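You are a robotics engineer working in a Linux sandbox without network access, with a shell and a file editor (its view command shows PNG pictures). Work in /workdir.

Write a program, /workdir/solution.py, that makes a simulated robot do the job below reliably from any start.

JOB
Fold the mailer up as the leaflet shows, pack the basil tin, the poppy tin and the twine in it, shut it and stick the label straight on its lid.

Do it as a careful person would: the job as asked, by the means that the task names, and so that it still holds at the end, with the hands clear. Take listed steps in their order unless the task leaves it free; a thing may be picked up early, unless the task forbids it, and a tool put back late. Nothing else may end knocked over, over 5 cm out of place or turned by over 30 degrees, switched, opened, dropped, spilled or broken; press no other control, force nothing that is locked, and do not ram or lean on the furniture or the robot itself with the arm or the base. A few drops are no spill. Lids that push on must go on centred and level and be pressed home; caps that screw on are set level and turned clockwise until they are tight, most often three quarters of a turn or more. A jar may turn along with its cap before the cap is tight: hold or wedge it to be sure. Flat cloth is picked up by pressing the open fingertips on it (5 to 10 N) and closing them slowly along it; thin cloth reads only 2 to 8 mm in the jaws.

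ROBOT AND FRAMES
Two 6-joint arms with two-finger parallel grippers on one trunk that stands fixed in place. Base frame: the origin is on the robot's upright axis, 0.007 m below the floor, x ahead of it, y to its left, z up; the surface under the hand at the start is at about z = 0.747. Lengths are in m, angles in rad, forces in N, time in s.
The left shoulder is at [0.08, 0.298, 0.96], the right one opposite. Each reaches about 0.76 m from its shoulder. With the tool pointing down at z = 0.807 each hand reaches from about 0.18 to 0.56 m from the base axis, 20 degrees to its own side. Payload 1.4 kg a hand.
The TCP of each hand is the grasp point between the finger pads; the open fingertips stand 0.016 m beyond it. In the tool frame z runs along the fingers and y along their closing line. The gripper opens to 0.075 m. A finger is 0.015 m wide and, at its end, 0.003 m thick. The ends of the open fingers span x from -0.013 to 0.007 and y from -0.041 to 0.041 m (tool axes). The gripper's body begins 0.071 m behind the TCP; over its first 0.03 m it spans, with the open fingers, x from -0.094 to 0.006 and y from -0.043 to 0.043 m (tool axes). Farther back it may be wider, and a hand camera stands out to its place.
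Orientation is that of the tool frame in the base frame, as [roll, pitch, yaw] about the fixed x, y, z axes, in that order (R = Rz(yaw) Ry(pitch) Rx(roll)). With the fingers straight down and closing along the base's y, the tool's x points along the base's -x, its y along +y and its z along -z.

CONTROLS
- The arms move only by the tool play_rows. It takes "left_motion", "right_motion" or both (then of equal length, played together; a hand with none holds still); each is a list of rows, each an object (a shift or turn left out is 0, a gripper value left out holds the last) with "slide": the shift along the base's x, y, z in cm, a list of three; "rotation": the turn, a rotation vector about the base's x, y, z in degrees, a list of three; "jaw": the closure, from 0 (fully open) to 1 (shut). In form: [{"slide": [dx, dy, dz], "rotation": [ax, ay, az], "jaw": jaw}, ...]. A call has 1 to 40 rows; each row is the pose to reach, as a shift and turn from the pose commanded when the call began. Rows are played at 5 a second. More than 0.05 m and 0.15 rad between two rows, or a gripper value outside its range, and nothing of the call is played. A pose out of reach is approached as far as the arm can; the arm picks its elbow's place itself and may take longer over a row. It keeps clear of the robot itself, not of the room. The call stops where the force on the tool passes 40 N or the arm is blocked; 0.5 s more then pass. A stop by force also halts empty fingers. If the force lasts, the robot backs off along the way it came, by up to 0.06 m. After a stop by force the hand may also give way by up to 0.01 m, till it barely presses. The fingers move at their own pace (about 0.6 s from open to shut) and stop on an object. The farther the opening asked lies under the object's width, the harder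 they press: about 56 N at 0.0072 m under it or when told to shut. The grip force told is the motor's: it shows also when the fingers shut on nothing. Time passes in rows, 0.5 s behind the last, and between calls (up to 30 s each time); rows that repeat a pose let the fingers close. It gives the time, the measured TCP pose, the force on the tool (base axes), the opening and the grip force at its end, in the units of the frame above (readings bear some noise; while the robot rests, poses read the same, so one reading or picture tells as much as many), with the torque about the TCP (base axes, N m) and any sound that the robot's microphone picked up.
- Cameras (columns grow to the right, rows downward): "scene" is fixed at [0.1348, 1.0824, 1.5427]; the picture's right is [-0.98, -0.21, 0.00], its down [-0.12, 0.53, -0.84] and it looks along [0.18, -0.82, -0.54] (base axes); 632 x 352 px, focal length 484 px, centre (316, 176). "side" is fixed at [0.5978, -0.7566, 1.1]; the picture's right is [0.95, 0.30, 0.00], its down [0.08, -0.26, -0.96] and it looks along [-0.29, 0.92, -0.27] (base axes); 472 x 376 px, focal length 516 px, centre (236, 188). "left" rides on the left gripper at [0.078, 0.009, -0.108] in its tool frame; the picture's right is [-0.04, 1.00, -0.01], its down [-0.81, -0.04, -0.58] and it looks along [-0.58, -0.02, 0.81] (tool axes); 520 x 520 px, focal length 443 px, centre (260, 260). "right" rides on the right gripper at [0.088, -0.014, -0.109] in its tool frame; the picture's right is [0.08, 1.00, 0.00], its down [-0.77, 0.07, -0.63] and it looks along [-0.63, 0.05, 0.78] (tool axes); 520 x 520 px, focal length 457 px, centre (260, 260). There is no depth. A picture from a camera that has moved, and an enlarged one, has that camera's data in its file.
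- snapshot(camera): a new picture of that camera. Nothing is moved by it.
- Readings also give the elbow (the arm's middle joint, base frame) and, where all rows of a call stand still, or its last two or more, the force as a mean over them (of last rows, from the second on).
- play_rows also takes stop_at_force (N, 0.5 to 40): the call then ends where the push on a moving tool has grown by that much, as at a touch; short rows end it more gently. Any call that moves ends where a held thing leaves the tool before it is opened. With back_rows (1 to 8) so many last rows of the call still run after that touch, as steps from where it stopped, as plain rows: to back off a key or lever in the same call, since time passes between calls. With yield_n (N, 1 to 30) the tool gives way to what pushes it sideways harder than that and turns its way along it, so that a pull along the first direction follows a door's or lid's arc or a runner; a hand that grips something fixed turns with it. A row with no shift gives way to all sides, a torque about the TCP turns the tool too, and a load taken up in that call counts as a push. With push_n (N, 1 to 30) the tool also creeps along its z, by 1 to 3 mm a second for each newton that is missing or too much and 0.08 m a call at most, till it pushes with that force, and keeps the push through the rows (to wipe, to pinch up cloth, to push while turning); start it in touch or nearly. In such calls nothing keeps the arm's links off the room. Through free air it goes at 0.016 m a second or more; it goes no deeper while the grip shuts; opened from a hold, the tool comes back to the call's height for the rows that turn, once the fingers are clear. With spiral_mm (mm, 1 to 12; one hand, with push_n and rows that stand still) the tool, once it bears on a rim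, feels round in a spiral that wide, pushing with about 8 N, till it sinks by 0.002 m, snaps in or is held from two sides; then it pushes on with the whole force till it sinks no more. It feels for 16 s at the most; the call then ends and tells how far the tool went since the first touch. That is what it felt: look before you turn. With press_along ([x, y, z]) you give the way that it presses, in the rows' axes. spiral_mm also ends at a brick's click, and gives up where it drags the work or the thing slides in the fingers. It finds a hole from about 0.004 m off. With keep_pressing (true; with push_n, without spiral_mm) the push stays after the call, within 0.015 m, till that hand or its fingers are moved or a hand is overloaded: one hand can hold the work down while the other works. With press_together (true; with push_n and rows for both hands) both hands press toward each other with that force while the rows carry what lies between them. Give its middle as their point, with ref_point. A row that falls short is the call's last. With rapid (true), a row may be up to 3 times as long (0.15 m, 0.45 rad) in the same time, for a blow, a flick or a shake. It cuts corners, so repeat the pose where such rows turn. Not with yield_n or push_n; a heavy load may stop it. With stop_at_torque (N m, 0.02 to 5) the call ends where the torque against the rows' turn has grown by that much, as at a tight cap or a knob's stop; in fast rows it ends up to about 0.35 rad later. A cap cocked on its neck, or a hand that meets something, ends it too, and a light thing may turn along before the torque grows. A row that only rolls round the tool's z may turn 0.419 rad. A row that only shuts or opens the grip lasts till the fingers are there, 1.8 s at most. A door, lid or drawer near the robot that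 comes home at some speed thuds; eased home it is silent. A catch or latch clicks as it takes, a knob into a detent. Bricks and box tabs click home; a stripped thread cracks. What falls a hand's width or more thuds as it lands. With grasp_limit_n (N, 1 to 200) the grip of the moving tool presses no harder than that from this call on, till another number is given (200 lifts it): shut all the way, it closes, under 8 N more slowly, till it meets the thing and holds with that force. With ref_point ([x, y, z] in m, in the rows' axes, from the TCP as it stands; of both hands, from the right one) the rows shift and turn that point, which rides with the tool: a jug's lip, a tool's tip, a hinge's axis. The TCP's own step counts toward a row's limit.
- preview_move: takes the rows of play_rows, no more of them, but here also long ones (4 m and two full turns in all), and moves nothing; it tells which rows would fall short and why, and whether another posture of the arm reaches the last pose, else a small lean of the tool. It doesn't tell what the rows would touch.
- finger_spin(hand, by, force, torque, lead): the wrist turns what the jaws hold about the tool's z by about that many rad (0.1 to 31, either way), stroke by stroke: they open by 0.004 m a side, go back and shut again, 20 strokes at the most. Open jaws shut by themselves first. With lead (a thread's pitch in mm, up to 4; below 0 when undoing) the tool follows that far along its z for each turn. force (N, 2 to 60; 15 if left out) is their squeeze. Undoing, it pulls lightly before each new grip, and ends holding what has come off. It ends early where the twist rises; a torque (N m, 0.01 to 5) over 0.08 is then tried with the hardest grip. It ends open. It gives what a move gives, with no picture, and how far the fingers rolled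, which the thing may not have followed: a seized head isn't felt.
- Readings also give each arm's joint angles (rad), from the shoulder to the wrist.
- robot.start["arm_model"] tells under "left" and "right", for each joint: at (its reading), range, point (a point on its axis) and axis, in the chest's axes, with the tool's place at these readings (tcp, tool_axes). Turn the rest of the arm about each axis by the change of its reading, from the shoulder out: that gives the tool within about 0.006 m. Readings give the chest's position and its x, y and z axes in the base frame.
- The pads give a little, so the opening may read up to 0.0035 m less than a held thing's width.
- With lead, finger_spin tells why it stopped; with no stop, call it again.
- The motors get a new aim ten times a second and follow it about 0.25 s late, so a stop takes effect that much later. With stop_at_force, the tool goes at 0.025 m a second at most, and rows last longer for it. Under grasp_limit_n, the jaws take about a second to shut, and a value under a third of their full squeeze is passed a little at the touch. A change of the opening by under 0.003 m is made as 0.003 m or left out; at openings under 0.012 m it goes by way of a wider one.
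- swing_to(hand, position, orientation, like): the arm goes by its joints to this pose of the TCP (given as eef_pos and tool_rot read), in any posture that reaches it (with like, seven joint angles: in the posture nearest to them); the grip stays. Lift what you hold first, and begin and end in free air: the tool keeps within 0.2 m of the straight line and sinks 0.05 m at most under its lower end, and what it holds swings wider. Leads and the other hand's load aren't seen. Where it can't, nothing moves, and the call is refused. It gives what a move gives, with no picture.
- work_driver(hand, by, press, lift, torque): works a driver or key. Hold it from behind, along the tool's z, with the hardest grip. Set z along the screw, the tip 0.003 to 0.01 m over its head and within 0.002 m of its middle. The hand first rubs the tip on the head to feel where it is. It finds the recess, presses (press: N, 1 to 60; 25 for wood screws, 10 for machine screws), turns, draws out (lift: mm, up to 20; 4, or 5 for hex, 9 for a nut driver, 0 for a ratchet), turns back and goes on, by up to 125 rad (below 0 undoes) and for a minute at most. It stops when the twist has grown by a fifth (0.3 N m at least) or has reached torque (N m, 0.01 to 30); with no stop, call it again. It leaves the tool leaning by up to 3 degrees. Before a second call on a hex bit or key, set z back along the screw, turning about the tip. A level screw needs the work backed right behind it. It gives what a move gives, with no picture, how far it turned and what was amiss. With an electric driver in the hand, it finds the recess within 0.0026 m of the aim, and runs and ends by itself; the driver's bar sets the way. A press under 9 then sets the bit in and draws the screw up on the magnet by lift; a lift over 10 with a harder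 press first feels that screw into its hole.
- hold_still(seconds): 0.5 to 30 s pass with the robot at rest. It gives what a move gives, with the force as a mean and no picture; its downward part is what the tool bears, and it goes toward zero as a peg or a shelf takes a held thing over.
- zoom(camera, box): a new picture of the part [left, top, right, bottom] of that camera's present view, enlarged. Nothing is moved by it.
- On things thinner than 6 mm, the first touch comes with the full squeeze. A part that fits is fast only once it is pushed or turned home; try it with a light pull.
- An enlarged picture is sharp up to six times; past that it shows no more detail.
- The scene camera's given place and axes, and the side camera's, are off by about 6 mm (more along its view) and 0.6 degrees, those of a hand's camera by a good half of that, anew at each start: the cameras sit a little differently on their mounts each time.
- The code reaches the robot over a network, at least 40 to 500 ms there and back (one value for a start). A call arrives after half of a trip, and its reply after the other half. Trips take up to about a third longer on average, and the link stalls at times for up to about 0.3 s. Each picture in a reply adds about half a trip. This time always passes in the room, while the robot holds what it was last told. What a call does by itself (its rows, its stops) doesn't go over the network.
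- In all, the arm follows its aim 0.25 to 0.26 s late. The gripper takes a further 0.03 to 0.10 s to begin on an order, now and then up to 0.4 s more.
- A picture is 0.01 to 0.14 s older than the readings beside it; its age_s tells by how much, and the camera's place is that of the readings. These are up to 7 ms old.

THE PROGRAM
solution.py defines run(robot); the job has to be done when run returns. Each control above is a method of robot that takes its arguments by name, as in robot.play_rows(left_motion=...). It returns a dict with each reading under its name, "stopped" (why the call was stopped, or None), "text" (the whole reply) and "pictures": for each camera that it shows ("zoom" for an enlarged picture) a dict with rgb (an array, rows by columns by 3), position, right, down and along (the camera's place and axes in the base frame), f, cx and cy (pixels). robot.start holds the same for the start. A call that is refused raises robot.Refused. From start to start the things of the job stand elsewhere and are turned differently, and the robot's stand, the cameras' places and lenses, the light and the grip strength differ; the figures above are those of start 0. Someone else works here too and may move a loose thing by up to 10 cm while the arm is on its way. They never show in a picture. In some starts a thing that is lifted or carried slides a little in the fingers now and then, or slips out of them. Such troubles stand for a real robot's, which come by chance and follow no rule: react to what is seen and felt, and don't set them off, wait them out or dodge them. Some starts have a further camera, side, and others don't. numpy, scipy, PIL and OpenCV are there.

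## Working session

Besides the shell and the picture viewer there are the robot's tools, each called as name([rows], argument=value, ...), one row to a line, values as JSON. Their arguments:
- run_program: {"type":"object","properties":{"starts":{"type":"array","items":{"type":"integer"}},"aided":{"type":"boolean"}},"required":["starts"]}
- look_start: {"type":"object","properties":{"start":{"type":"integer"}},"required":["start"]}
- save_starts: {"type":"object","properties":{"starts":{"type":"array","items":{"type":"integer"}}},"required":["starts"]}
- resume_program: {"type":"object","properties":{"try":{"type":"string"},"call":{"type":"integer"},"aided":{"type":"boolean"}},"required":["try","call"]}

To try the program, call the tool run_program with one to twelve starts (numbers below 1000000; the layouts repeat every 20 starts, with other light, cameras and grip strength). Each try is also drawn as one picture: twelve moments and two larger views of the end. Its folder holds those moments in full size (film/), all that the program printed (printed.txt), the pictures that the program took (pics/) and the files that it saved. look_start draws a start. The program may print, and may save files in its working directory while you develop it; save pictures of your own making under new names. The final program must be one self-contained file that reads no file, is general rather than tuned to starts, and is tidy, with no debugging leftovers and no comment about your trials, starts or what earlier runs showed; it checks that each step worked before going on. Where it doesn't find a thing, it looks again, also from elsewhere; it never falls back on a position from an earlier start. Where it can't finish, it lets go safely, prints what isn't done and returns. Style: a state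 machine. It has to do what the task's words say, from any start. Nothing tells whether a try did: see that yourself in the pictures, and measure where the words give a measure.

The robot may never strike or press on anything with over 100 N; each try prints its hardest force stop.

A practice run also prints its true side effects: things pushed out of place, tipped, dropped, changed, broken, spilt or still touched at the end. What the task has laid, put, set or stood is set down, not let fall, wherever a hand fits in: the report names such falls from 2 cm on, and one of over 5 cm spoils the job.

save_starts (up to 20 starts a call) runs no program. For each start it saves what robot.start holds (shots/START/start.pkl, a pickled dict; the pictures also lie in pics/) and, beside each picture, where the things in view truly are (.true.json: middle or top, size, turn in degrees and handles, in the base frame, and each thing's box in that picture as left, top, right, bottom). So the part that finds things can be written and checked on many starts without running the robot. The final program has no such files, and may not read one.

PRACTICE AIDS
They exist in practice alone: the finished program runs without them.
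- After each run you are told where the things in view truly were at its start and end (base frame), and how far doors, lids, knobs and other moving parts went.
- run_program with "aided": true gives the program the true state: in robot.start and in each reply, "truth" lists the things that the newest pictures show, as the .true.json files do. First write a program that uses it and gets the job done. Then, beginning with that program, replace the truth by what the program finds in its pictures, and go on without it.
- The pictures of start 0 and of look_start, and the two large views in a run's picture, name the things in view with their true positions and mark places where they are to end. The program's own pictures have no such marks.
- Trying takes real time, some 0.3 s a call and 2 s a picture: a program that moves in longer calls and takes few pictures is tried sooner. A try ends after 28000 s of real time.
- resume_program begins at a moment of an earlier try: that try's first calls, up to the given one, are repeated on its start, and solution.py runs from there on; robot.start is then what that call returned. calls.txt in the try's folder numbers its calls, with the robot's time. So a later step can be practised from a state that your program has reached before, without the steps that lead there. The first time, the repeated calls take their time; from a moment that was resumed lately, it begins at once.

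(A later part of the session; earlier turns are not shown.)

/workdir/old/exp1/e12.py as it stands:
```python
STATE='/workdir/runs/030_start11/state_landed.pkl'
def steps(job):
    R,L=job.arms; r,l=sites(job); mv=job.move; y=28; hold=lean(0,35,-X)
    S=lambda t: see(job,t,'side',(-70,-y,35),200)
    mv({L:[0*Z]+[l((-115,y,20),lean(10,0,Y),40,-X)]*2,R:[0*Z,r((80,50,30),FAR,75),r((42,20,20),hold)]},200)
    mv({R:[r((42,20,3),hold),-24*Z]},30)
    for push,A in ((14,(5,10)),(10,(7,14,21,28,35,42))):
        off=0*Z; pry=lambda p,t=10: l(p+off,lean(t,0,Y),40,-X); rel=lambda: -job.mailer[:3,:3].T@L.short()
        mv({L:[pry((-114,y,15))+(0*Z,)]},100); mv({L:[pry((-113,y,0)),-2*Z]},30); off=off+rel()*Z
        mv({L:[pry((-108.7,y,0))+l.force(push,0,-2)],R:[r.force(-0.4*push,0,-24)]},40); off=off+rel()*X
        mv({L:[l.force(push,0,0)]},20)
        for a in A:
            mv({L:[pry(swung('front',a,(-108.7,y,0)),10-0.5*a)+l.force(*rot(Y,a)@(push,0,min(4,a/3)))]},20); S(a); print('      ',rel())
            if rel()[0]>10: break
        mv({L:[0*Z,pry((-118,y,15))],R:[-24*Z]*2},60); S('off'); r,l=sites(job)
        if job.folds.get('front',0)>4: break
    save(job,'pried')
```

```bash
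cd /workdir && cat src/f_job.py src/g_fold.py
```

```text
# --------------------------------------------------------------------- job

class Setup(Body):
    def rest_pose(self, arm):
        return pose((230, arm.sign * 430, 1000), pointing(-Z, (-1, -0.6 * arm.sign, 0)))

    def find_mailer(self):
        self.move({arm: [(self.rest_pose(arm), OPEN)] for arm in self.arms}, 200)
        self.mailer, score = find_blank(self.overview(), 742.0)
        picture = self.overview(apply(self.mailer, 1.15 * BLANK_RIM[0]))
        picture.card_green = self.card_green["scene"] = card_green_at(picture, self.mailer)
        camera, _, (points, pixels, normals), share = sight_blank(picture, inv(self.mailer) @ picture.pose, 30, 0.03)

        def level(v):
            return self.mailer @ pose(v[:3], rotvec(v[3] * Z))

        def misfit(v):
            return np.sum((picture.project(apply(level(v), points), picture.told @ nudge(v[4:])) - pixels) * normals, 1)

        spread = np.r_[50, 50, 15, 0.2, [4] * 3, [0.007] * 3]
        v, _ = gauss_newton(misfit, np.zeros(10), spread, 3, 100)
        v, _ = gauss_newton(misfit, v, spread, 3)
        print('scene',score,share,len(points),v,np.median(abs(misfit(v))))
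        self.mailer, self.scene_error = level(v), nudge(v[4:])

    def calibrate(self):
        # tip position in the mailer frame, the lean of the fingers (ahead, inward), the camera's bearing, gap
        views = [((30, 80, 170), 10, 0, 0, OPEN), ((40, 90, 120), 0, 0, 0, 0), ((30, 130, 80), 0, 45, -70, 0),
                 ((60, 130, 70), 10, 35, 40, OPEN), ((0, 120, 70), 0, 0, 60, 0), ((-40, 110, 60), 0, 0, -90, 0),
                 ((-40, 40, 70), 25, 20, -40, 0), ((130, 100, 80), 35, 10, -20, 0), ((150, 90, 90), 0, 15, -120, 0),
                 ((40, 110, 80), -25, 35, -120, 0)]
        for arm in self.arms:
            s = arm.sign
            for (x, y, z), ahead, inward, bearing, gap in views:
                fingers = (np.tan(np.radians(ahead)), -s * np.tan(np.radians(inward)), -1)
                tip = self.mailer @ pose((x, s * y, z), pointing(fingers, rot(Z, s * bearing) @ -X))
                if min(arm.margin(blend(arm.goal, tip, t)) for t in (0.25, 0.5, 0.75, 1)) < 0.03:
                    print('skip', end=' ')
                    continue
                self.move({arm: [(tip, gap), gap, gap, gap]}, 200)
                picture = self.look(arm)
                if not arm.sights:
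                    picture.card_green = self.card_green[arm.side] = card_green_at(picture, self.mailer)
                if len(arm.fingers) < 4:
                    arm.fingers.append(finger_edges(picture, arm.mount @ nudge(arm.errors[arm.MOUNT]), gap))
                sight = sight_blank(picture, inv(self.mailer) @ picture.pose)
                before = arm.tip
                if sight and sight[3] > 0.5:
                    points, pixels, normals = sight[2]
                    arm.add_sight((apply(self.mailer, points), pixels, normals), self.mailer @ sight[0])
                    arm.calibrate()
                print(sight and (((self.mailer @ sight[0] @ inv(arm.mount @ nudge(arm.errors[arm.MOUNT])) - arm.tip)[:3, 3] ** 2).sum() ** .5).round(1), end=' ')
            self.move({arm: [self.rest_pose(arm)]}, 200)


# ----------------------------------------------------------------- folding

# Torque (N mm) at which each kind of crease yields.
CREASE = {"front": 215, "back": 215, "lid": 195, "flap": 185, "ear": 22, "outer": 110, "top": 105, "inner": 105, "wing": 95}
SIDEWAYS = lean(0, 35, Y)


def sprung(degrees):
    """The angle to which a crease springs back."""
    return 0.58 * max(0, degrees - 12)


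def at_angle(value, degrees):
    return value(degrees) if callable(value) else value


def ramp(angles, values):
    return lambda degrees: np.interp(degrees, angles, values)


def turning(*keys):
    """Attitude that goes through keys of (fold angle, lean ahead, lean inward, camera bearing)."""
    angles, *columns = zip(*keys)

    def attitude(degrees):
        ahead, inward, side = (np.interp(degrees, angles, column) for column in columns)
        return lean(ahead, inward, bearing(side))

    return attitude


class Folding(Setup):
    def site(self, arm, offset=0 * Z):
        return Site(pose(offset) @ self.mailer @ pose(1.0 * Z), arm)

    def other(self, arm):
        return self.left if arm is self.right else self.right

    def seen_from(self, arm):
        """The folds as they are for this arm's site, in which its own side is the left one."""
        swap = {"left": arm.side, "right": self.other(arm).side}
        return {name: self.folds[" ".join(swap.get(word, word) for word in name.split())] for name in PANELS}

    def spot(self, arm, panel, point, **folds):
        return apply(panel_poses({**self.seen_from(arm), **folds})[panel], point)

    def work(self, arm, path, speed=30, **options):
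        """Moves one hand while the other, if it holds the mailer down, pushes back as hard."""
        holder, paths, push = self.other(arm), {arm: path}, arm.push
        if holder.push[2] < -5:
            paths[holder] = []
            for waypoint in path:
                push = next((part for part in waypoint if np.ndim(part) == 1), push)
                paths[holder].append(vec(*(-0.7 * push[:2]), holder.push[2]))
        self.move(paths, speed, **options)

    def hold(self, arm, point, attitude, gap=0, press=22):
        site = self.site(arm)
        self.move({arm: [site(point + 15 * Z, attitude, gap)]}, 150)
        self.move({arm: [site(point + 3 * Z, attitude, gap), -press * Z]}, 50)

    def release(self, arm, lift=20):
        self.move({arm: [0 * Z, arm.goal @ pose(lift * Z / arm.goal[2, 2])]}, 100)

    def sweep(self, arm, crease, point, angles, attitude, gap=0, finger=None, along=0, panel=None, most=5, offset=0 * Z,
              overlap=0):
        """Carries a fingertip round a crease, pushing as hard as the crease needs, and harder where it falls short."""
        site, folds, name = self.site(arm, offset), self.seen_from(arm), crease.replace("left", arm.side)
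        _, pivot, axis, _ = PANELS[crease]
        rest, extra = self.rests.get(name, min(folds[crease], sprung(folds[crease]) if arm.push.any() else 180)), 0.0
        for first, last in zip(angles, angles[1:]):
            path, self.planned = [], []
            for degrees in np.linspace(first, last, 2 + int(abs(last - first) / 12))[1:]:
                poses = panel_poses({**folds, crease: degrees})
                tip = apply(poses[panel or crease], at_angle(point, degrees))
                turn = poses[crease][:3, :3] @ axis
                way = np.cross(turn, tip - apply(poses[crease], pivot))
                load = np.interp(degrees, (rest, max(rest, 0) / 0.58 + 12), (0, 1))
                if crease in ("front", "back"):
                    load *= np.interp(degrees, (131, 140), (1, 1.5))
                push = CREASE[crease.split()[-1]] * load / np.linalg.norm(way) + extra * min(1, 3 * load)
                force = push * unit(way) + at_angle(along, degrees) * np.cross(turn, unit(way)) * (last > first)
                if overlap:
                    tip = tip - unit(way) * bulge(at_angle(attitude, degrees), unit(way), overlap)
                path.append(site(tip, at_angle(attitude, degrees), at_angle(gap, degrees), finger) + site.force(*force))
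                self.planned.append({**self.folds, name: max(rest, degrees)})
            self.work(arm, path)
            self.folds[name], rest = max(rest, last), max(rest, sprung(last))
            way = site.force(*unit(way))[0]
            short = arm.short() @ way
            extra = np.clip(extra + short / (way @ arm.give() @ way), -1, most)
            self.trace('%s %d f%.1f short %.0f' % (abbr(name), last, push, short))

    rests = {}

    def drag(self, goal):
        def at(mailer, arm, height):
            return Site(mailer, arm)((0, 188, height), SIDEWAYS, OPEN)

        self.move({arm: [at(self.mailer, arm, 90), at(self.mailer, arm, 15)] for arm in self.arms}, 150)
        self.move({arm: [at(self.mailer, arm, 2), -3 * Z] for arm in self.arms}, 40)
        self.planned = None
        start, self.mailer = self.mailer, goal
        self.move({arm: [at(goal, arm, 2) + (3 * unit((at(goal, arm, 2)[0] - arm.goal)[:3, 3] + 1e-6) - 3 * Z,), -3 * Z]
                   for arm in self.arms}, 40)
        self.move({arm: [0 * Z, at(goal, arm, 90)] for arm in self.arms}, 100)
        self.survey()

    def raise_front(self, arm):
        attitude, y, depth = lean(15, 10, Y), 32, 11
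        self.move({arm: [self.site(arm)((-116, y, 5), attitude, 30, -X)]}, 60)

        def point(degrees):
            slant = np.radians(min(90, degrees + 15))
            return -108.7 + depth * np.sin(slant), y, -1.5 - depth * np.cos(slant)

        self.sweep(arm, "front", point, (14, 15, 40, 70, 100, 125, 140, 152, 70), attitude, 30, -X,
                   along=ramp((25, 60, 130, 160), (5, 1.5, 1.5, 0)))
        self.move({arm: [self.site(arm)((-80, y, 80), attitude, 30, -X)]}, 100)

    def pry(self, arm, crease, edge, attitude, gap, push, angles, panel=None):
        """Lifts a flat panel off the table by pushing the outer finger against its cut edge."""
        out = np.cross(Z, PANELS[crease][2])
        site = self.site(arm)
        self.move({arm: [site(edge + 6 * out + 18 * Z, attitude(0), gap, out)]}, 150)
        self.move({arm: [site(edge + 5 * out, attitude(0), gap, out), -2 * Z]}, 30)
        offset = -arm.short() * Z
        site = self.site(arm, offset)
        self.work(arm, [site(edge, attitude(0), gap, out) + site.force(*(-push * out - 2 * Z)), site.force(*(-push * out))])
        across = site.force(*out)[0]
        self.sweep(arm, crease, edge, angles, attitude, gap, out, push, panel, 1, offset - across * (across @ arm.short()))

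    def raise_back(self, arm):
        def fork(degrees):
            return lean(0, 66, rot(Y, -np.clip(degrees - 5, 0, 85)) @ -X)

        holder, lower, gap = self.other(arm), X - Z, ramp((0, 60), (70, 30))
        self.hold(holder, (130, 50, 0), lean(0, 30, Y), OPEN, 14)
        self.pry(arm, "left wing", vec(168, 139.3, 0), lambda a: lean(14, 12 - 0.5 * a, -X), 30, 6, (0, 15, 38))
        self.work(arm, [(0 * Z,), self.site(arm)((168, 146, 30), lean(14, 0, -X), 30, Y)], 60)
        self.release(holder, 30)
        self.hold(holder, (-5, 25, 0), lean(0, 30, Y), 40, 20)
        site = self.site(arm)
        self.move({arm: [site((155, 160, z), fork(0), 70, lower) for z in (35, 15)]}, 120)
        self.move({arm: [site((155, 150, 0), fork(0), 70, lower), -1.5 * Z]}, 30)
        self.trace('landed')
        self.work(arm, [site((155, 72, 0), fork(0), 70, lower) + site.force(0, -3, -1.5)], 40)
        self.trace('under')
        self.sweep(arm, "back", (155, 72, -11), (8, 25, 50, 78, 35), fork, gap, lower, most=2)
        hook = lean(0, 62, -X)
        self.move({arm: [site(swung("back", 35, (155, 160, -11)), fork(35), gap(35), lower)]
                   + [site(swung("back", 27, (145, y, -10)), hook) for y in (160, 76)]}, 100)
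        self.trace('hooked')
        self.release(holder)
        self.hold(holder, (0, 188, 0), lean(0, 40, Y), OPEN, 22)
        self.sweep(arm, "back", (145, 76, -8), (30, 60, 90, 115, 132, 142, 143, 75), hook,
                   along=ramp((30, 60, 130, 160), (0, 1, 1, 0)), most=3)
        self.move({arm: [site(swung("back", 72, (145, 170, -8)), hook)]}, 80)
        self.release(holder, 80)

    def fold_ears(self, arm):
        self.hold(self.other(arm), (-2, 40, 0), lean(0, 32, Y), 24, 16)
        site, angles = self.site(arm), (-10, 60, 110, 150, 151, 70)
        attitude = turning((-15, 35, 42, 10), (45, 42, 45, 25), (90, 35, 32, 70), (155, 30, 22, 80))
        start = self.spot(arm, "left back ear", (80, 138, -30))
        self.move({arm: [site(start + vec(0, 50, 35), attitude(-15)), site(start, attitude(-15))]}, 120)
        self.sweep(arm, "left back ear", (76, 136, -1.5), angles, attitude, overlap=20, most=2)
        self.move({arm: [site((20, 170, 60), attitude(80))]}, 120)
        attitude = turning((-15, 0, 40, 115), (60, 0, 42, 100), (155, 5, 32, 85))
        start = self.spot(arm, "left front ear", (-80, 140, -20))
        self.move({arm: [site(start + vec(10, 35, 35), attitude(-15)), site(start, attitude(-15))]}, 120)
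        self.sweep(arm, "left front ear", (-76, 139, -1.5), angles, attitude, overlap=20, most=2)
        self.move({arm: [site((-20, 170, 60), attitude(80))]}, 120)

    def right_front(self, arm):
        site, attitude = self.site(arm), lean(20, 42, Y)
        self.move({arm: [site((-60, 130, 90), attitude), site((-100, 90, 80), attitude), site((-88, 78, 36), attitude)]}, 120)
        self.sweep(arm, "front", (-92, 78, -1.5), (60, 101, 102, 70), attitude, overlap=15, most=2)
        self.move({arm: [site((-95, 95, 90), attitude)]}, 120)

    def take_lid(self, arm):
        site, attitude, holder = self.site(arm), lean(0, 32, Y), self.other(arm)
        self.release(holder, 70)
        self.move({holder: [self.site(holder)((0, 188, 70), SIDEWAYS, OPEN)]}, 150)
        self.hold(holder, (0, 188, 0), SIDEWAYS, OPEN, 14)
        start = self.spot(arm, "flap", (245, 55, -16))
        self.move({arm: [site((-20, 130, 230), attitude, 50), site(start + 45 * Z, attitude, 50, X), site(start, attitude, 50, X)]}, 150)
        self.sweep(arm, "back", (245, 55, -1.5), (self.folds["back"], 90), attitude, ramp((70, 90), (50, 16)), X, panel="flap", most=1)
        self.move({arm: [0 * Z, site((54, 48, 149), attitude, 16)]}, 60)
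        self.move({arm: [0.0] * 4 + [-4 * Z]}, grasp_limit_n=40)
        self.trace('lid')

    def lid_grip(self, arm, degrees, lift=0):
        turn = rot(Y, 90 - degrees)
        return self.site(arm)(swung("back", degrees, (203, 48, 0)) + lift * Z, [turn @ way for way in lean(0, 32, Y)])

    def roll_side(self, arm, leaning):
        site, holder = self.site(arm), self.other(arm)
        attitude = turning((10, 20, 48, 0), (60, 30, 42, 0), (90, 34, 30, 0))
        self.move({arm: [site((-5, 235, 80), attitude(0)), site((0, 250, 30), attitude(0))]}, 120)
        self.move({arm: [site((0, 240, 4), attitude(0)), site((0, 192, 4), attitude(0))],
                   holder: [self.lid_grip(holder, 88, 72) + (0 * Z,), 0.0]}, 60)
        self.trace('lifted')
        self.move({arm: [site((0, 192, 22), attitude(0)) + site.force(0, 0, 1), 0.0, 0.0],
                   holder: [self.lid_grip(holder, 88), -6 * Z, self.lid_grip(holder, leaning)]}, 50)
        self.folds["back"] = leaning
        self.trace('lowered')
        self.sweep(arm, "left outer", (0, 192, -1.5), (14, 40, 65, 92), attitude, ramp((35, 85), (0, 54)), -Y, 0, "left inner", 2)
        self.folds[arm.side + " outer"] = 90
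        point = (-4, 206, -1.5)
        self.sweep(arm, "left top", point, (0, 60), turning((0, 34, 30, 0), (80, 34, 5, 0)), 54, -Y, panel="left inner", most=2)
        self.move({holder: [self.lid_grip(holder, 89)]}, 40)
        self.folds["back"] = 89
        self.trace('upright')
        self.sweep(arm, "left top", point, (60, 90), turning((0, 34, 30, 0), (80, 34, 5, 0)), 54, -Y, panel="left inner", most=2)
        self.sweep(arm, "left inner", point, (0, 30, 60), turning((0, 34, 5, 0), (40, 34, 0, 0)),
                   lambda a: 12 + 43 * np.cos(np.radians(a)), -Y, most=2)

    def click_side(self, arm):
        site, attitude, upright = self.site(arm), lean(34, 0, -X), lean(10, 15, Y)
        self.heard = ""
        self.move({arm: [site((0, 89, 9), attitude, 32) + (-5 * Z,), 0 * Z]}, 30, grasp_limit_n=200)
        self.trace('low')
        self.move({arm: [site((0, 100, 10), attitude, 9.7), 9.7, 9.7]}, 30)
        self.trace('pinched %.1f' % arm.gap)
        self.move({arm: [site((0, 100, 5), attitude, 9.7) + (-6 * Z,)]}, 30)
        self.trace('pinched %.1f' % arm.gap)
        self.move({arm: [30.0, 0 * Z, site((-20, 100, 85), attitude, 30), site((-10, 110, 85), upright, 40)]}, 80)
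        for y in (95, 91, 99):
            self.move({arm: [site((0, y, 68), upright, 40)]}, 80)
            self.settle(arm)
            self.move({arm: [site((0, y, 60), upright, 40), -20 * Z, 40.0, 40.0, 0 * Z, site((0, y, 70), upright, 40)]}, 60)
            self.trace('pressed')
            if self.heard.count("click") >= 2:
                break
        self.move({arm: [site((-20, 150, 100), upright, 40)]}, 120)

    def grip_lid(self, arm):
        degrees = self.folds["back"]
        self.move({arm: [self.site(arm)((-20, 150, 230), lean(0, 32, Y), 50)]
                   + [self.lid_grip(arm, degrees, lift) + (50.0,) for lift in (90, 0)]}, 150)
        self.settle(arm, tolerance=2)
        self.move({arm: [0.0] * 3 + [-4 * Z]}, grasp_limit_n=40)

    def leave_lid(self, arm):
        self.move({arm: [self.lid_grip(arm, 86), 0 * Z, 50.0, self.lid_grip(arm, 86, 90) + (50.0,),
                         self.site(arm)((-20, 170, 230), lean(0, 32, Y), 50)]}, 120)


class Job(Folding):
    pass
```

```bash
cd /workdir && cat exp/dev.py exp/e12.py; cat mk dry last; cat tools/att.py
```

```text
import pickle, os, time
np.set_printoptions(precision=1,suppress=True,linewidth=200)
class Spy:
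    """development wrapper: counts calls, keeps truth, saves states"""
    def __init__(s,robot): s.r=robot; s.start=robot.start; s.Refused=robot.Refused; s.n=0; s.truth=None; s.t=0
    def __getattr__(s,name):
        def f(**k):
            r=getattr(s.r,name)(**k); s.n+=1; s.t=r.get('time',s.t)
            if r.get('truth'): s.truth=r['truth']
            if name in('zoom','snapshot'):
                if 'heard' in r['text']: print('  [%d]'%s.n,r['text'])
            else:
                extra=[l for l in r['text'].split('\n') if not l.startswith(('time','left_','right_','chest','left joints','right joints'))]
                if extra: print('  [%d]'%s.n,extra)
            return r
        return f
def save(job,tag):
    r=job.robot; job.robot=None
    pickle.dump((job.__dict__,r.n),open(f'state_{tag}.pkl','wb')); job.robot=r; print('SAVED',tag,'call',r.n,'t',r.t)
def restore(robot,path):
    d,n=pickle.load(open(path,'rb')); job=Job.__new__(Job); job.__dict__.update(d); job.robot=robot; robot.n=n; return job
import sys
for _c in (Arm,Chain,Picture)+((Mailer,) if 'Mailer' in globals() else ()):
    _c.__module__='__main__'; setattr(sys.modules['__main__'],_c.__name__,_c)
def truth(job,tag=''):
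    T=job.robot.truth or []; o=''
    for t in T:
        if t['name']=='mailer': o+=f"M{np.array(t['centre'])*1000} {t['yaw']+90:.0f} tilt {t['tilt']} | "
    o+=' '.join(sorted(''.join(w[0] for w in t['name'].split()[1:]).upper()+'=%.0f'%t['now'] for t in T if 'now' in t))
    print(tag,'[%d]'%job.robot.n,o)
def shot(job,tag='',box=(130,230,130),cam=None):
    M=job.mailer if isinstance(job.mailer,np.ndarray) else job.mailer.pose
    if cam is not None: job.look(cam)
    else: job.overview(apply(M,[(x*box[0],y*box[1],z*box[2]) for x in(-1,1) for y in(-1,1) for z in(0,1)]))
    truth(job,tag)
def peek(job,cam,P,w):
    if not hasattr(job,'_pk'): job._pk={}
    if cam in('left','right'):
        a=getattr(job,cam); p=job._pk[cam]=job._pk.get(cam) or job.look(a); p.pose=a.tip@a.mount@nudge(a.errors[a.MOUNT])
    if cam not in job._pk: job._pk[cam]=Picture(job.robot.snapshot(camera=cam)['pictures'][cam])
    M=job.mailer if isinstance(job.mailer,np.ndarray) else job.mailer.pose
    p=job._pk[cam]; P=apply(M,P); u=p.project(P); h=w*p.f/np.linalg.norm(P-p.pose[:3,3])/2
    job.robot.zoom(camera=cam,box=[int(v) for v in (*np.clip(u-h,0,p.size-10),*np.clip(u+h,10,p.size))])
def reflat(job):
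    p=job.overview(apply(job.mailer,1.1*BLANK_RIM[0])); o=card_outline(p); v=np.zeros(3)
    lv=lambda v: job.mailer@pose((v[0],v[1],0),rotvec(v[2]*Z))
    for reach in (30,15,8,4):
        P,uv,n=match_blank(p,o,inv(lv(v))@p.pose,reach)
        v,_=gauss_newton(lambda v:np.sum((p.project(apply(lv(v),P))-uv)*n,1)/(reach/4),v,vec(20,20,.2),2,0.5)
    job.mailer=lv(v)
def angle(job,name):
    for t in job.robot.truth or []:
        if t['name']=='mailer '+name: return t['now']
    return None
tn=lambda a:np.tan(np.radians(a))
TN={'front wall':'front','back wall':'back','lid':'lid','tuck flap':'flap'}
for _s in('left','right'): TN.update({_s+' front ear':_s+' front ear',_s+' back ear':_s+' back ear',_s+' outer wall':_s+' outer',_s+' wall top':_s+' top',_s+' inner wall':_s+' inner',_s+' lid wing':_s+' wing'})
CEN={'floor':(0,0,0),'front':(-81.3,0,0),'back':(81.7,0,0),'lid':(161.5,0,0)}
for _n,_s in(('left',1),('right',-1)):
    for _k,_v in{'front ear':(-80.2,123.5),'back ear':(80.1,123.5),'inner':(0,192.2),'outer':(0,131),'top':(0,161.9),'wing':(162.2,112.1)}.items(): CEN[f'{_n} {_k}']=(_v[0],_s*_v[1],0)
def true_state(T):
    folds={TN[t['name'][7:]]:t['now'] for t in T if t['name'][7:] in TN}; C={TN[t['name'][7:]]:t['centre'] for t in T if t['name'][7:] in TN}
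    m=[t for t in T if t['name']=='mailer']
    if not m: return None,folds
    C['floor']=m[0]['centre']; P=panel_poses(folds)
    def known(n): return n=='floor' or (n in folds and known(PANELS[n][0]))
    N=[n for n in C if known(n) and n in CEN]
    A=np.array([apply(P[n],CEN[n]) for n in N]); B=1000*np.array([C[n] for n in N]); yaw=np.radians(m[0]['yaw']+90)
    if len(N)>2:
        a=(A-A.mean(0))[:,:2]@[1,1j]; b=(B-B.mean(0))[:,:2]@[1,1j]; yaw=np.clip(np.angle((b*a.conj()).sum()),yaw-.009,yaw+.009)
    R=rotvec(yaw*Z); return pose(B.mean(0)-R@A.mean(0),R),folds
def tie(job):
    job.overview(); job.tie=job.mailer@inv(true_state(job.robot.truth)[0]); job.folds={}
def see(job,tag,cam='scene',P=(0,0,50),w=420):
    peek(job,cam,P,w)
    M,f=true_state(job.robot.truth); old=job.mailer
    if M is not None: job.mailer=job.tie@M
    d=inv(old)@job.mailer; shown=job.__dict__.setdefault('shown',dict(job.folds)); ch={k:v for k,v in f.items() if abs(v-shown.get(k,0))>1.5}; shown.update(ch); job.folds.update(f)
    tilt=[t['tilt'] for t in job.robot.truth if t['name']=='mailer']
    print(tag,'[%d]'%job.robot.n,'d',d[:3,3].round(),'%.1f'%np.degrees(rot_log(d[:3,:3])[2]),'tilt%s'%tilt if tilt!=[0] else '',' '.join(''.join(w[0] for w in k.split()).upper()+('l' if k=='flap' else '')+'=%.0f'%v for k,v in ch.items()),'|',*[f"{a.side[0]}{(inv(job.mailer)@a.tip)[:3,3].round().astype(int)}F{(job.mailer[:3,:3].T@a.force).round().astype(int)}" for a in job.arms if (inv(job.mailer)@a.tip)[2,3]<215])
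def balls(arm,q,gap):
    T,P,A=arm.chain.frames(q); E=arm.base_error(arm.errors); h=hand_shape(gap)
    fore=apply(E,np.r_[np.linspace(P[3],P[2],7),[P[4]-45*A[4],P[4]-74*A[4],P[3]+10*A[3],P[3]-10*A[3]]])
    return np.r_[apply(arm.tip_at(q,0,arm.errors),h[:,:3]),fore],np.r_[h[:,3],42,[36]*6,[38,38,40,40]]
def part(k): return 'finger' if k<152 else 'body' if k<172 else 'wrist' if k<175 else 'boom' if k<178 else 'cam' if k==178 else 'motor' if k in(186,187) else 'fore'
def sdf(p,gap):
    x,y,b=p[:,0],np.abs(p[:,1]),-p[:,2]
    def box(*d): d=np.array(d); return np.linalg.norm(np.maximum(d,0),axis=0)+np.minimum(d.max(0),0)
    reach=np.interp(b,(0,22,42,57),(7,29,55,94)); th=np.interp(b,(0,27,69),(1.6,6.5,23.7))
    return {'f':box(np.maximum(x-6.5,(-reach-x)*np.where(b<57,.65,1)),np.maximum(gap/2-y,y-gap/2-th),np.maximum(-b,b-80)),
      'body':box(np.maximum(x-6,-94-x),y-43,np.maximum(80-b,b-104)),'wrist':box(np.hypot(x+44,y)-35,np.maximum(100-b,b-220)),
      'boom':box(np.maximum(-10-x,x-60),np.hypot(y,b-124)-8),'cam':np.sqrt((x-85)**2+y**2+(b-124)**2)-25}
SURF={}
for _n,_p in PANELS.items():
    _o=np.array(_p[3]); _g=np.stack(np.meshgrid(np.arange(_o[:,0].min(),_o[:,0].max(),4),np.arange(_o[:,1].min(),_o[:,1].max(),4),0.),-1).reshape(-1,3)
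    SURF[_n]=np.r_[_g[within(_p[3],_g)],rim(_p[3],3)[0]]
def abbr(k): return ''.join(w[0] for w in k.split()).upper()+('l' if k=='flap' else 'loor' if k=='floor' else '')
def clearance(M,folds,tip,gap,skip=14,arm=None):
    out={}; q=arm and arm.joints_for(tip)
    if q is not None: B,r=balls(arm,q,gap); B,r=apply(inv(tip),B[179:]),r[179:]
    for n,T in panel_poses(folds).items():
        p=apply(inv(tip)@M@T,SURF[n]); p=p[-p[:,2]>skip]
        if len(p):
            k,d=min({**sdf(p,gap),**({} if q is None else {'motor':(np.linalg.norm(p[:,None]-B,axis=2)-r).min(1)})}.items(),key=lambda kv:kv[1].min()); out[n]=(d.min()-1.5,k+('%d'%-p[d.argmin(),2] if k=='f' else ''))
    return out
class Dry:
    """kinematic stand-in for the robot"""
    def __init__(s,job): s.job=job; s.n=0; s.t=0; s.truth=None; s.note=''
    def move(s,paths,*a,**k):
        job=s.job; worst={}; f0=dict(job.folds); seq=getattr(job,'planned',None) or [f0]*99; job.planned=None
        for arm,path in paths.items():
            T0,g0,fa=arm.goal,arm.gap_aim,f0
            for w,fb in zip(path,seq):
                e=[g0,0,T0]
                for p in w if isinstance(w,tuple) else [w]: e[np.ndim(p)]=p
                for t in np.linspace(0,1,2+int(apart(T0,e[2])[0]/12+apart(T0,e[2])[1]*8))[1:]:
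                    f={n:fa.get(n,0)+t*(fb.get(n,0)-fa.get(n,0)) for n in PANELS}
                    for n,v in clearance(job.mailer,f,blend(T0,e[2],t),g0+t*(e[0]-g0),arm=arm).items():
                        key=arm.side[0]+':'+abbr(n); worst[key]=min(worst.get(key,(99,'-')),v)
                T0,g0,fa=e[2],e[0],fb
        s.note=' '.join(f'{k}={d:.0f}({p})' for k,(d,p) in worst.items() if d<(6 if p[0]=='f' else 10))
        Body.move(job,paths,*a,**k)
    def play(s,aims,**k):
        job=s.job; worst=dict(joint=9,hands=999,slab=999,table=999)
        for step in zip(*aims.values()):
            for arm,(q,gap) in zip(aims,step):
                arm.q=q; arm.gap_aim=arm.gap=gap; arm.slack=0*q; m=np.minimum(q-arm.chain.low,arm.chain.high-q)
                if m.min()<worst['joint']: worst['joint']=m.min(); jn=m.argmin()
            (a,ra),(b,rb)=[balls(arm,arm.q,arm.gap) for arm in job.arms]
            d=np.linalg.norm(a[:,None]-b,axis=2)-ra[:,None]-rb
            if d.min()<worst['hands']: worst['hands']=d.min(); pair='-'.join(part(k) for k in np.unravel_index(d.argmin(),d.shape))
            p,r=np.r_[a,b],np.r_[ra,rb]
            worst['slab']=min(worst['slab'],(np.maximum(p[:,0]-160,p[:,2]-845)-r).min()); worst['table']=min(worst['table'],(p[:,2]-r)[r>0].min()-job.mailer[2,3])
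            s.t+=.2
        s.t+=.7; s.n+=1; w=' '.join(f"{k}={v:.{2 if k=='joint' else 0}f}"+(' '+pair if k=='hands' else f'#{jn}' if k=='joint' else '') for k,v in worst.items() if v<dict(joint=.15,hands=30,slab=15,table=-60 if any(a.push.any() for a in job.arms) else 8)[k])
        if w or s.note:
            import traceback; fr=[f for f in traceback.extract_stack() if f.name not in('move','play','<module>','steps','<lambda>')]
            print('  ',s.n,''.join(a.side[0] for a in aims),'/'.join(f.name for f in fr[-2:]),w,s.note); s.note=''
def dry(job):
    global see,save
    job.planned=None; job.robot=Dry(job); job.play=job.robot.play; job.move=job.robot.move; job.settle=lambda *a,**k:None
    for a in job.arms: a.lead=(lambda a: lambda q,w,p:q+a.bend(q)@p)(a); a.short=lambda: 0*Z
    see=lambda job,tag,*a,**k: None; save=lambda *a:None
    return job
DRY=False
VIEW=['side',(0,0,60),440]
Job.survey=lambda s,*a,**k: see(s,'survey',*VIEW)
def trace(s,tag):
    M,f=s.mailer,dict(s.folds); see(s,tag,*VIEW); s.mailer,s.folds=M,f
Job.trace=trace
def run(robot):
    job=restore(Spy(robot),STATE)
    if not hasattr(job,'tie'): tie(job)
    job.folds={n:job.folds.get(n,0) for n in PANELS}
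    try: steps(job)
    except (Trouble,robot.Refused) as e: print('TROUBLE',e); job.survey()
STATE='/workdir/runs/059_start11/state_tray.pkl'
def steps(job): pass
#!/bin/bash
cd /workdir; cat src/*.py exp/dev.py exp/lib.py exp/$1.py > solution.py; python3 -m py_compile solution.py; date
#!/bin/bash
# dry eN [x y yaw]: kinematic check of an experiment
cd /workdir; ./mk $1; python3 - <<P
import sys; sys.argv=['x']
exec(open('solution.py').read())
class N: pass
job=dry(restore(N(),STATE)); job.folds={n:getattr(job,'folds',{}).get(n,0) for n in PANELS}; DRY=True
if "$2": job.mailer=pose((${2:-0},${3:-0},job.mailer[2,3]),rot(Z,${4:-0}))
steps(job); print('calls',job.robot.n,'time',round(job.robot.t))
P
#!/bin/bash
# last COLS WIDTH [sed line selection e.g. '2p;5,7p'] [pattern] [run]: montage of a run's pictures
cd /workdir; R=${5:-$(ls -d runs/* | tail -1)}
python3 tools/mont.py v/a.png $1 $2 $(ls $R/pics/*.png | grep -v /000_ | grep -E "${4:-zoom}" | sed -n "${3:-p}")
import sys,itertools
exec(open('/workdir/solution.py').read())
class N: pass
job=dry(restore(N(),STATE)); job.folds={n:job.folds.get(n,0) for n in PANELS}; L,R=job.arms; Z0=job.mailer[2,3]
def score(arm,w,folds,skip):
    T,gap=w[:2]; q=arm.joints_for(T)
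    if q is None: return -99,'reach'
    c=clearance(job.mailer,folds,T,gap,skip,arm) or {'floor':(99,'')}; n=min(c,key=c.get); p,r=balls(arm,q,gap)
    o=job.other(arm); b,rb=balls(o,o.q,o.gap)
    return min((c[n][0],abbr(n)+c[n][1]),(arm.chain.margin(q)*80,'joint'),((np.maximum(p[:,0]-160,p[:,2]-845)-r).min()/1.5,'slab'),((p[:,2]-r)[r>0].min()-Z0,'table'),((np.linalg.norm(p[:,None]-b,axis=2)-r[:,None]-rb).min()/2.5,'hands'))
def search(tag,f,A,I,B,top=5):
    res=sorted(((f(lean(a,i,bearing(b))),a,i,b) for a in A for i in I for b in B),reverse=True)
    print(tag,' | '.join(f'{a},{i},{b}: {s[0]:.0f} {s[1]}' for s,a,i,b in res[:top]))
```

```bash
cd /workdir && cat src/c_vision.py; for i in 1 2 3 4 5 6 7 8 9 10 11; do echo "## e$i"; cat exp/e$i.py; done; cat old/exp1/e12.py
```

```text
# ------------------------------------------------------------------ vision

class Picture:
    def __init__(self, data, card_green=0.3):
        self.card_green = card_green
        self.rgb = np.asarray(data["rgb"], np.uint8)
        axes = Rotation.from_matrix(np.array([data["right"], data["down"], data["along"]]).T).as_matrix()
        self.told = pose(1000 * np.asarray(data["position"]), axes)
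        self.pose = self.told
        self.f, self.centre = data["f"], vec(data["cx"], data["cy"]) - 0.5
        self.size = vec(*self.rgb.shape[1::-1])

    def project(self, points, camera=None):
        local = apply(inv(self.pose if camera is None else camera), points)
        return self.centre + self.f * local[..., :2] / np.maximum(local[..., 2:], 5.0)

    def rays(self, pixels):
        flat = (np.asarray(pixels, float) - self.centre) / self.f
        return np.concatenate([flat, np.ones_like(flat[..., :1])], -1) @ self.pose[:3, :3].T

    def on_level(self, pixels, height):
        rays = self.rays(pixels)
        return self.pose[:3, 3] + rays * (height - self.pose[2, 3]) / np.minimum(rays[..., 2:], -1e-3)

    def holds(self, pixels, border=2):
        return np.all((pixels > border) & (pixels < self.size - 1 - border), axis=-1)

    def smooth(self, sigma):
        return cv2.GaussianBlur(self.rgb.astype(np.float32), (0, 0), sigma)


def sample(image, pixels):
    """Interpolated values of an image on a two-dimensional array of pixels."""
    pixels = np.clip(pixels, -1e4, 1e4).astype(np.float32)
    return cv2.remap(image, pixels[..., 0], pixels[..., 1], cv2.INTER_LINEAR, borderMode=cv2.BORDER_REPLICATE)


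def greenness(rgb):
    return np.log((rgb[..., 1] + 8) / (rgb[..., 0] + 8))


def card_mask(picture):
    green = greenness(picture.smooth(1.2)) > picture.card_green - 0.19
    return cv2.morphologyEx(green.astype(np.uint8), cv2.MORPH_OPEN, np.ones((3, 3), np.uint8))


def peak_offsets(scores, index):
    """Sub-sample place of the given peak in each row."""
    index = np.clip(index, 1, scores.shape[1] - 2)
    a, b, c = (scores[np.arange(len(index)), index + k] for k in (-1, 0, 1))
    return index + np.clip(0.5 * (a - c) / np.minimum(a - 2 * b + c, -1e-6), -1, 1)


def card_outline(picture):
    """Pixels where card borders on the lighter table, with the outward normals."""
    mask = card_mask(picture)
    contours = [c[:, 0].astype(float) for c in cv2.findContours(mask, cv2.RETR_EXTERNAL, cv2.CHAIN_APPROX_NONE)[0]
                if cv2.contourArea(c) > 150]
    if not contours:
        return np.zeros((0, 2)), np.zeros((0, 2))
    along = np.concatenate([np.roll(c, -4, 0) - np.roll(c, 4, 0) for c in contours])[::3]
    pixels = np.concatenate(contours)[::3]
    normals = unit(along[:, ::-1] * (-1, 1) + 1e-9)
    steps = np.arange(-4, 10.1, 0.5)
    red = sample(picture.smooth(0.7)[..., 0], pixels[:, None] + steps[:, None] * normals[:, None])
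    rise = np.gradient(red, axis=1)
    best = rise[:, :-5].argmax(1)
    found = pixels + normals * (steps[0] + 0.5 * peak_offsets(rise, best))[:, None]
    lighter = red[np.arange(len(best)), best + 5] > 1.3 * red[:, :3].mean(1) + 10
    keep = lighter & picture.holds(pixels, 5) & picture.holds(found, 4)
    return found[keep], normals[keep]


BLANK_RIM = cut_edges(1.0)


def match_blank(picture, outline, camera, reach):
    """Pairs outline pixels with points of the flat blank; the camera's pose is in the mailer frame."""
    pixels, normals = outline
    points, outward, _ = BLANK_RIM
    facing = np.sum((camera[:3, 3] - points) * outward, 1) > 0
    points = points + np.where(facing, -CARD / 2, CARD / 2)[:, None] * Z
    at = picture.project(points, camera)
    along = picture.project(points + np.cross(Z, outward), camera) - at
    across = unit(along[:, ::-1] * (-1, 1) + 1e-9)
    gap, index = cKDTree(np.c_[at, 1.5 * reach * across]).query(np.c_[pixels, 1.5 * reach * normals])
    keep = gap < reach
    return points[index[keep]], pixels[keep], across[index[keep]]


def gauss_newton(misfit, x, spread, rounds, soft=1.0):
    """Robust least squares with a prior of the given spread about zero. Gives the values and their covariance."""
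    x = np.array(x, float)
    for _ in range(rounds):
        r = misfit(x)
        J = np.array([(misfit(x + 1e-3 * step) - r) / 1e-3 for step in np.diag(spread)]).T
        weighted = J.T / (1 + (r / soft) ** 2)
        information = weighted @ J + np.eye(len(x))
        x -= spread * np.linalg.solve(information, weighted @ r + x / spread)
    return x, np.linalg.inv(information) * np.outer(spread, spread)


def sight_blank(picture, guess, shift=15.0, turn=0.06):
    """The camera's pose in the mailer frame and the matches that bear it out, from a picture of the flat blank."""
    outline = card_outline(picture)
    if len(outline[0]) < 30:
        return None
    x, spread = np.zeros(6), np.repeat([shift, turn], 3)
    for reach in (90, 70, 50, 35, 25, 15, 10, 6, 4):
        points, pixels, normals = match_blank(picture, outline, guess @ nudge(x), reach)
        if len(points) < 30:
            return None
        x, covariance = gauss_newton(
            lambda v: np.sum((picture.project(points, guess @ nudge(v)) - pixels) * normals, 1) / (reach / 4),
            x, spread, 2, 0.7)
    return guess @ nudge(x), covariance, (points, pixels, normals), len(points) / len(outline[0])


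def on_blank(points):
    return np.any([within(panel[3], points) for panel in PANELS.values()], axis=0)


def card_green_at(picture, mailer):
    """How green this camera shows the card, from where the flat blank is expected."""
    grid = np.stack(np.meshgrid(np.arange(-100, 260, 6.0), np.arange(-210, 210, 6.0), 0.0), -1).reshape(-1, 3)
    pixels = picture.project(apply(mailer, grid[on_blank(grid)]))
    pixels = pixels[picture.holds(pixels)]
    return np.percentile(sample(greenness(picture.smooth(1.5)), pixels[None]), 75) if len(pixels) else 0.3


def find_blank(picture, height):
    """Rough pose of the flat blank on the table, and how well it matches (0 to 1)."""
    cell = 5.0
    ys, xs = np.meshgrid(np.arange(-800, 800, cell), np.arange(-150, 1100, cell))
    pixels = picture.project(np.stack([xs, ys, np.full_like(xs, height)], -1))
    green = sample(greenness(picture.smooth(1.0)), pixels)
    v, u = np.meshgrid(*[np.arange(-290, 291, cell)] * 2)
    best = (-1.0, None)
    for yaw in range(-48, 49, 3):
        shape = on_blank(np.stack([u, v, 0 * u], -1) @ rot(Z, yaw))
        around = cv2.dilate(shape.astype(np.uint8), np.ones((11, 11), np.uint8)).astype(bool)
        kernel = (shape / shape.sum() - (around & ~shape) / (around & ~shape).sum()).astype(np.float32)
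        _, score, _, (column, row) = cv2.minMaxLoc(cv2.matchTemplate(green, kernel, cv2.TM_CCORR))
        if score > best[0]:
            best = (score, pose((xs[row, 0] + 290, ys[0, column] + 290, height), rot(Z, yaw)))
    return best[1], best[0]


def finger_edges(picture, mount, gap):
    """Points on the fingers' outer edges and ends (tip frame), the pixels where they show, and the normals there."""
    points, outward = [], []
    for s in (1, -1):
        for z in np.r_[-3:-26:-2, -31:-56:-3]:
            points.append((6.5, s * (gap / 2 + np.interp(-z, (0, 27.3, 69), (1.6, 6.45, 23.7))), z))
            outward.append((0, s, 0.18 if z > -27 else 0.41))
        points += [(6.5, s * (gap / 2 + 0.6), 0)] * 3
        outward += [(0, 0, 1)] * 3
    points, outward = np.array(points), np.array(outward)
    at = picture.project(points, mount)
    along = picture.project(points + np.cross(X, outward), mount) - at
    normals = unit(along[:, ::-1] * (-1, 1))
    green = picture.smooth(0.8)[..., 1]
    shifts = np.stack(np.meshgrid(*[np.arange(-28, 29.0)] * 2), -1).reshape(-1, 1, 2)
    for finger in np.split(np.arange(len(at)), 2 if gap > 10 else 1):
        rise = np.log(sample(green, at[finger] + shifts + 2 * normals[finger]) + 8) - np.log(
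            sample(green, at[finger] + shifts - 2 * normals[finger]) + 8)
        at[finger] += shifts[np.tanh(rise / 0.4).sum(1).argmax()]
    steps = np.arange(-4, 4.1, 0.5)
    rise = np.gradient(sample(green, at[:, None] + steps[:, None] * normals[:, None]), axis=1)
    found = at + normals * (steps[0] + 0.5 * peak_offsets(rise, rise.argmax(1)))[:, None]
    keep = (rise.max(1) > 2) & picture.holds(found, 6)
    return points[keep], found[keep], normals[keep]


## e1
STATE='/workdir/runs/036_start11/state_pried.pkl'
def steps(job):
    L,R=job.arms; VIEW[1:]=(-20,0,40),300
    job.release(L,12); job.hold(L,(24,45,0),lean(0,38,-X),press=23)
    job.raise_front(R); job.release(L,80); job.survey()
    job.drag(pose((335,0,job.mailer[2,3]))); save(job,'front')
## e2
STATE='/workdir/runs/036_start11/state_pried.pkl'
def steps(job):
    L,R=job.arms; VIEW[1:]=(-40,-60,20),180
    job.release(L,12); job.hold(L,(24,45,0),lean(0,38,-X),press=23)
    att,y,depth=lean(15,10,Y),32,11
    job.move({R:[job.site(R)((-116,y,5),att,30,-X)]},60)
    def point(a):
        s=np.radians(min(90,a+15)); return -108.7+depth*np.sin(s),y,-1.5-depth*np.cos(s)
    al=ramp((25,60,130,160),(5,1.5,1.5,0))
    job.sweep(R,'front',point,(14,15,60,100,140),att,30,-X,along=al)
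    job.note(job.robot.hold_still(seconds=20)); job.trace('dwell')
    job.rests={'front':75}; job.sweep(R,'front',point,(140,50),att,30,-X)
    job.rests={'front':60}; job.sweep(R,'front',point,(50,140,70,140,70,140,50),att,30,-X,along=al)
    job.sweep(R,'front',point,(50,150),att,30,-X,along=al); s=job.site(R)
    for a,f in((160,10),(168,16),(172,22)):
        job.work(R,[s(swung('front',a,point(a)),att,30,-X)+s.force(*rot(Y,a)@(f*Z))]); job.trace(f)
    job.rests={'front':100}; job.sweep(R,'front',point,(160,55),att,30,-X)
    job.note(job.robot.hold_still(seconds=20)); job.trace('dwell')
## e3
STATE='/workdir/runs/038_start11/state_front.pkl'
def steps(job):
    L,R=job.arms; VIEW[1:]=(40,0,70),440
    job.move({R:[job.site(R)((100,170,90),lean(10,15,vec(-1,.5,0)))],L:[job.site(L)((100,100,90),SIDEWAYS)]},150)
    job.raise_back(R); job.survey(); save(job,'back')
## e4
STATE='/workdir/runs/041_start11/state_back.pkl'
def steps(job):
    L,R=job.arms; VIEW[1:]=(0,-90,50),260
    job.move({R:[job.site(R)((0,200,100),SIDEWAYS)],L:[job.site(L)((0,110,70),SIDEWAYS,30)]},150)
    job.fold_ears(R); job.survey(); save(job,'ears')
    VIEW[1:]=(0,-110,50),260
    job.roll_side(R); job.survey(); save(job,'side'); print(job.heard)
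## e5
STATE='/workdir/runs/043_start11/state_ears.pkl'
def steps(job):
    L,R=job.arms; VIEW[1:]=(0,-110,50),260
    job.roll_side(R); job.survey(); save(job,'side'); print(job.heard)
## e6
STATE='/workdir/runs/043_start11/state_ears.pkl'
def steps(job):
    L,R=job.arms; VIEW[:]='scene',(0,-20,40),300; s=job.site(R); mv=lambda *p,v=40,**k: job.move({R:list(p)},v,**k)
    job.release(L,70); job.drag(pose((378,0,job.mailer[2,3]))); job.move({L:[job.site(L)((0,100,80),SIDEWAYS,30)]},150); job.hold(L,(0,60,0),SIDEWAYS,30,16); s=job.site(R); save(job,'moved')
    A=lean(22,0,-X); T=lambda t: job.trace(t+' gap %.1f grip %.1f'%(R.gap,0 if DRY else job.reply['right_grip_force']))
    mv(s((-20,101,85),A,25),s((-20,101,75),A,25),v=120)
    for x0,x1,z in((20,8,28),(-12,-6,20),(0,0,14)):
        mv(s((x0,101,z),A,20),v=80); mv(0.,0.,0.,0.,grasp_limit_n=5); T('shut')
        mv(s((x1,100,1),A,0)+(-4*Z,),-12*Z); T('down')
        mv(0*Z,20.); T('open')
    B=lean(0,0,Y)
    mv(s((-20,101,75),A,25),s((-10,101,75),B,75),s((0,101,62),B,75),v=120,grasp_limit_n=200)
    mv(s((0,101,54),B,75),-5*Z); T('on'); mv(s((0,101,50),B,56),-14*Z,v=15); T('closed'); mv(0*Z,s((0,101,75),B,56)); T('off')
    mv(s((0,200,80),lean(5,10,bearing(40))),v=120)
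    save(job,'touched'); VIEW[:]='side',(0,-110,50),260
    job.roll_side(R); job.survey(); save(job,'side'); print(job.heard)
## e7
STATE='/workdir/runs/046_start11/state_moved.pkl'
def steps(job):
    L,R=job.arms; VIEW[:]='scene',(0,20,40),330
    job.release(L,60); job.move({L:[job.site(L)((0,200,90),SIDEWAYS)],R:[job.site(R)((0,70,80),lean(0,27,Y),30)]},150)
    job.fold_ears(L); job.survey(); job.clamp_ears(L); job.release(R,70); job.survey(); save(job,'clamped')
    VIEW[:]='side',(0,-110,50),260
    job.roll_side(R); job.survey(); save(job,'side'); print(job.heard)
## e8
STATE='/workdir/runs/048_start11/state_ears.pkl'
def steps(job):
    L,R=job.arms; VIEW[:]='side',(0,-40,100),420
    job.take_lid(L); job.release(R,50); job.survey(); save(job,'clamped')
    VIEW[:]='side',(0,-110,50),260
    job.roll_side(R); job.survey(); save(job,'side'); print(job.heard)
## e9
STATE='/workdir/runs/049_start11/state_clamped.pkl'
def steps(job):
    L,R=job.arms; tr=Job.trace; Job.trace=lambda *a:None
    job.roll_side(R); Job.trace=tr; VIEW[:]='left',(0,-95,20),125; job.survey(); save(job,'rolled')
    s=job.site(R); A=lean(34,0,-X); mv=lambda *p,v=30,**k: job.move({R:list(p)},v,**k)
    T=lambda t: job.trace(t+' gap %.1f grip %.1f'%(R.gap,0 if DRY else job.reply['right_grip_force']))
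    mv(s((0,99,30),A,17)+(0*Z,),17.,grasp_limit_n=5); T('a')
    mv(13.,13.,13.); T('b')
    mv(0.,0.,0.,0.); T('c')
    mv(s((0,100,12),A,0)+(-6*Z,),-10*Z); T('d')
    mv(0*Z,30.); T('e')
    print(job.heard)
## e10
STATE='/workdir/runs/052_start11/state_rolled.pkl'
def steps(job):
    L,R=job.arms; VIEW[:]='left',(0,-95,20),125
    s=job.site(R); A=lean(34,0,-X); mv=lambda *p,v=30,**k: job.move({R:list(p)},v,**k)
    def T(t): job.trace(t+' gap %.1f grip %.1f'%(R.gap,0 if DRY else job.reply['right_grip_force']))
    mv(s((0,100,11),A,19)+(-4*Z,),grasp_limit_n=200); T('a')
    mv(10.,10.,10.,10.); T('c')
    mv(30.,0*Z); B=lean(10,15,Y); mv(s((-20,100,85),A,30),s((-10,110,85),B,40),s((0,100,68),B,40),v=80); job.settle(R); T('e'); save(job,'caught')
    VIEW[:]='side',(0,-100,40),150
    mv(s((0,100,60),B,40),-10*Z); T('pressed'); mv(-20*Z); T('pressed'); mv(0*Z,s((-20,130,90),B,40)); T('off'); job.survey(); save(job,'side')
    print(job.heard)
## e11
STATE='/workdir/runs/058_start11/state_rolled.pkl'
def steps(job):
    L,R=job.arms; VIEW[:]='right',(0,95,20),130; Job.trace=lambda *a:None
    job.click_side(L); job.survey(); job.leave_lid(R); job.move({a:[job.rest_pose(a)] for a in job.arms},150); VIEW[:]='scene',(0,0,90),330; job.survey(); VIEW[0]='side'; job.survey(); save(job,'tray'); print(job.heard)
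STATE='/workdir/runs/030_start11/state_landed.pkl'
def steps(job):
    R,L=job.arms; r,l=sites(job); mv=job.move; y=28; hold=lean(0,35,-X)
    S=lambda t: see(job,t,'side',(-70,-y,35),200)
    mv({L:[0*Z]+[l((-115,y,20),lean(10,0,Y),40,-X)]*2,R:[0*Z,r((80,50,30),FAR,75),r((42,20,20),hold)]},200)
    mv({R:[r((42,20,3),hold),-24*Z]},30)
    for push,A in ((14,(5,10)),(10,(7,14,21,28,35,42))):
        off=0*Z; pry=lambda p,t=10: l(p+off,lean(t,0,Y),40,-X); rel=lambda: -job.mailer[:3,:3].T@L.short()
        mv({L:[pry((-114,y,15))+(0*Z,)]},100); mv({L:[pry((-113,y,0)),-2*Z]},30); off=off+rel()*Z
        mv({L:[pry((-108.7,y,0))+l.force(push,0,-2)],R:[r.force(-0.4*push,0,-24)]},40); off=off+rel()*X
        mv({L:[l.force(push,0,0)]},20)
        for a in A:
            mv({L:[pry(swung('front',a,(-108.7,y,0)),10-0.5*a)+l.force(*rot(Y,a)@(push,0,min(4,a/3)))]},20); S(a); print('      ',rel())
            if rel()[0]>10: break
        mv({L:[0*Z,pry((-118,y,15))],R:[-24*Z]*2},60); S('off'); r,l=sites(job)
        if job.folds.get('front',0)>4: break
    save(job,'pried')
```

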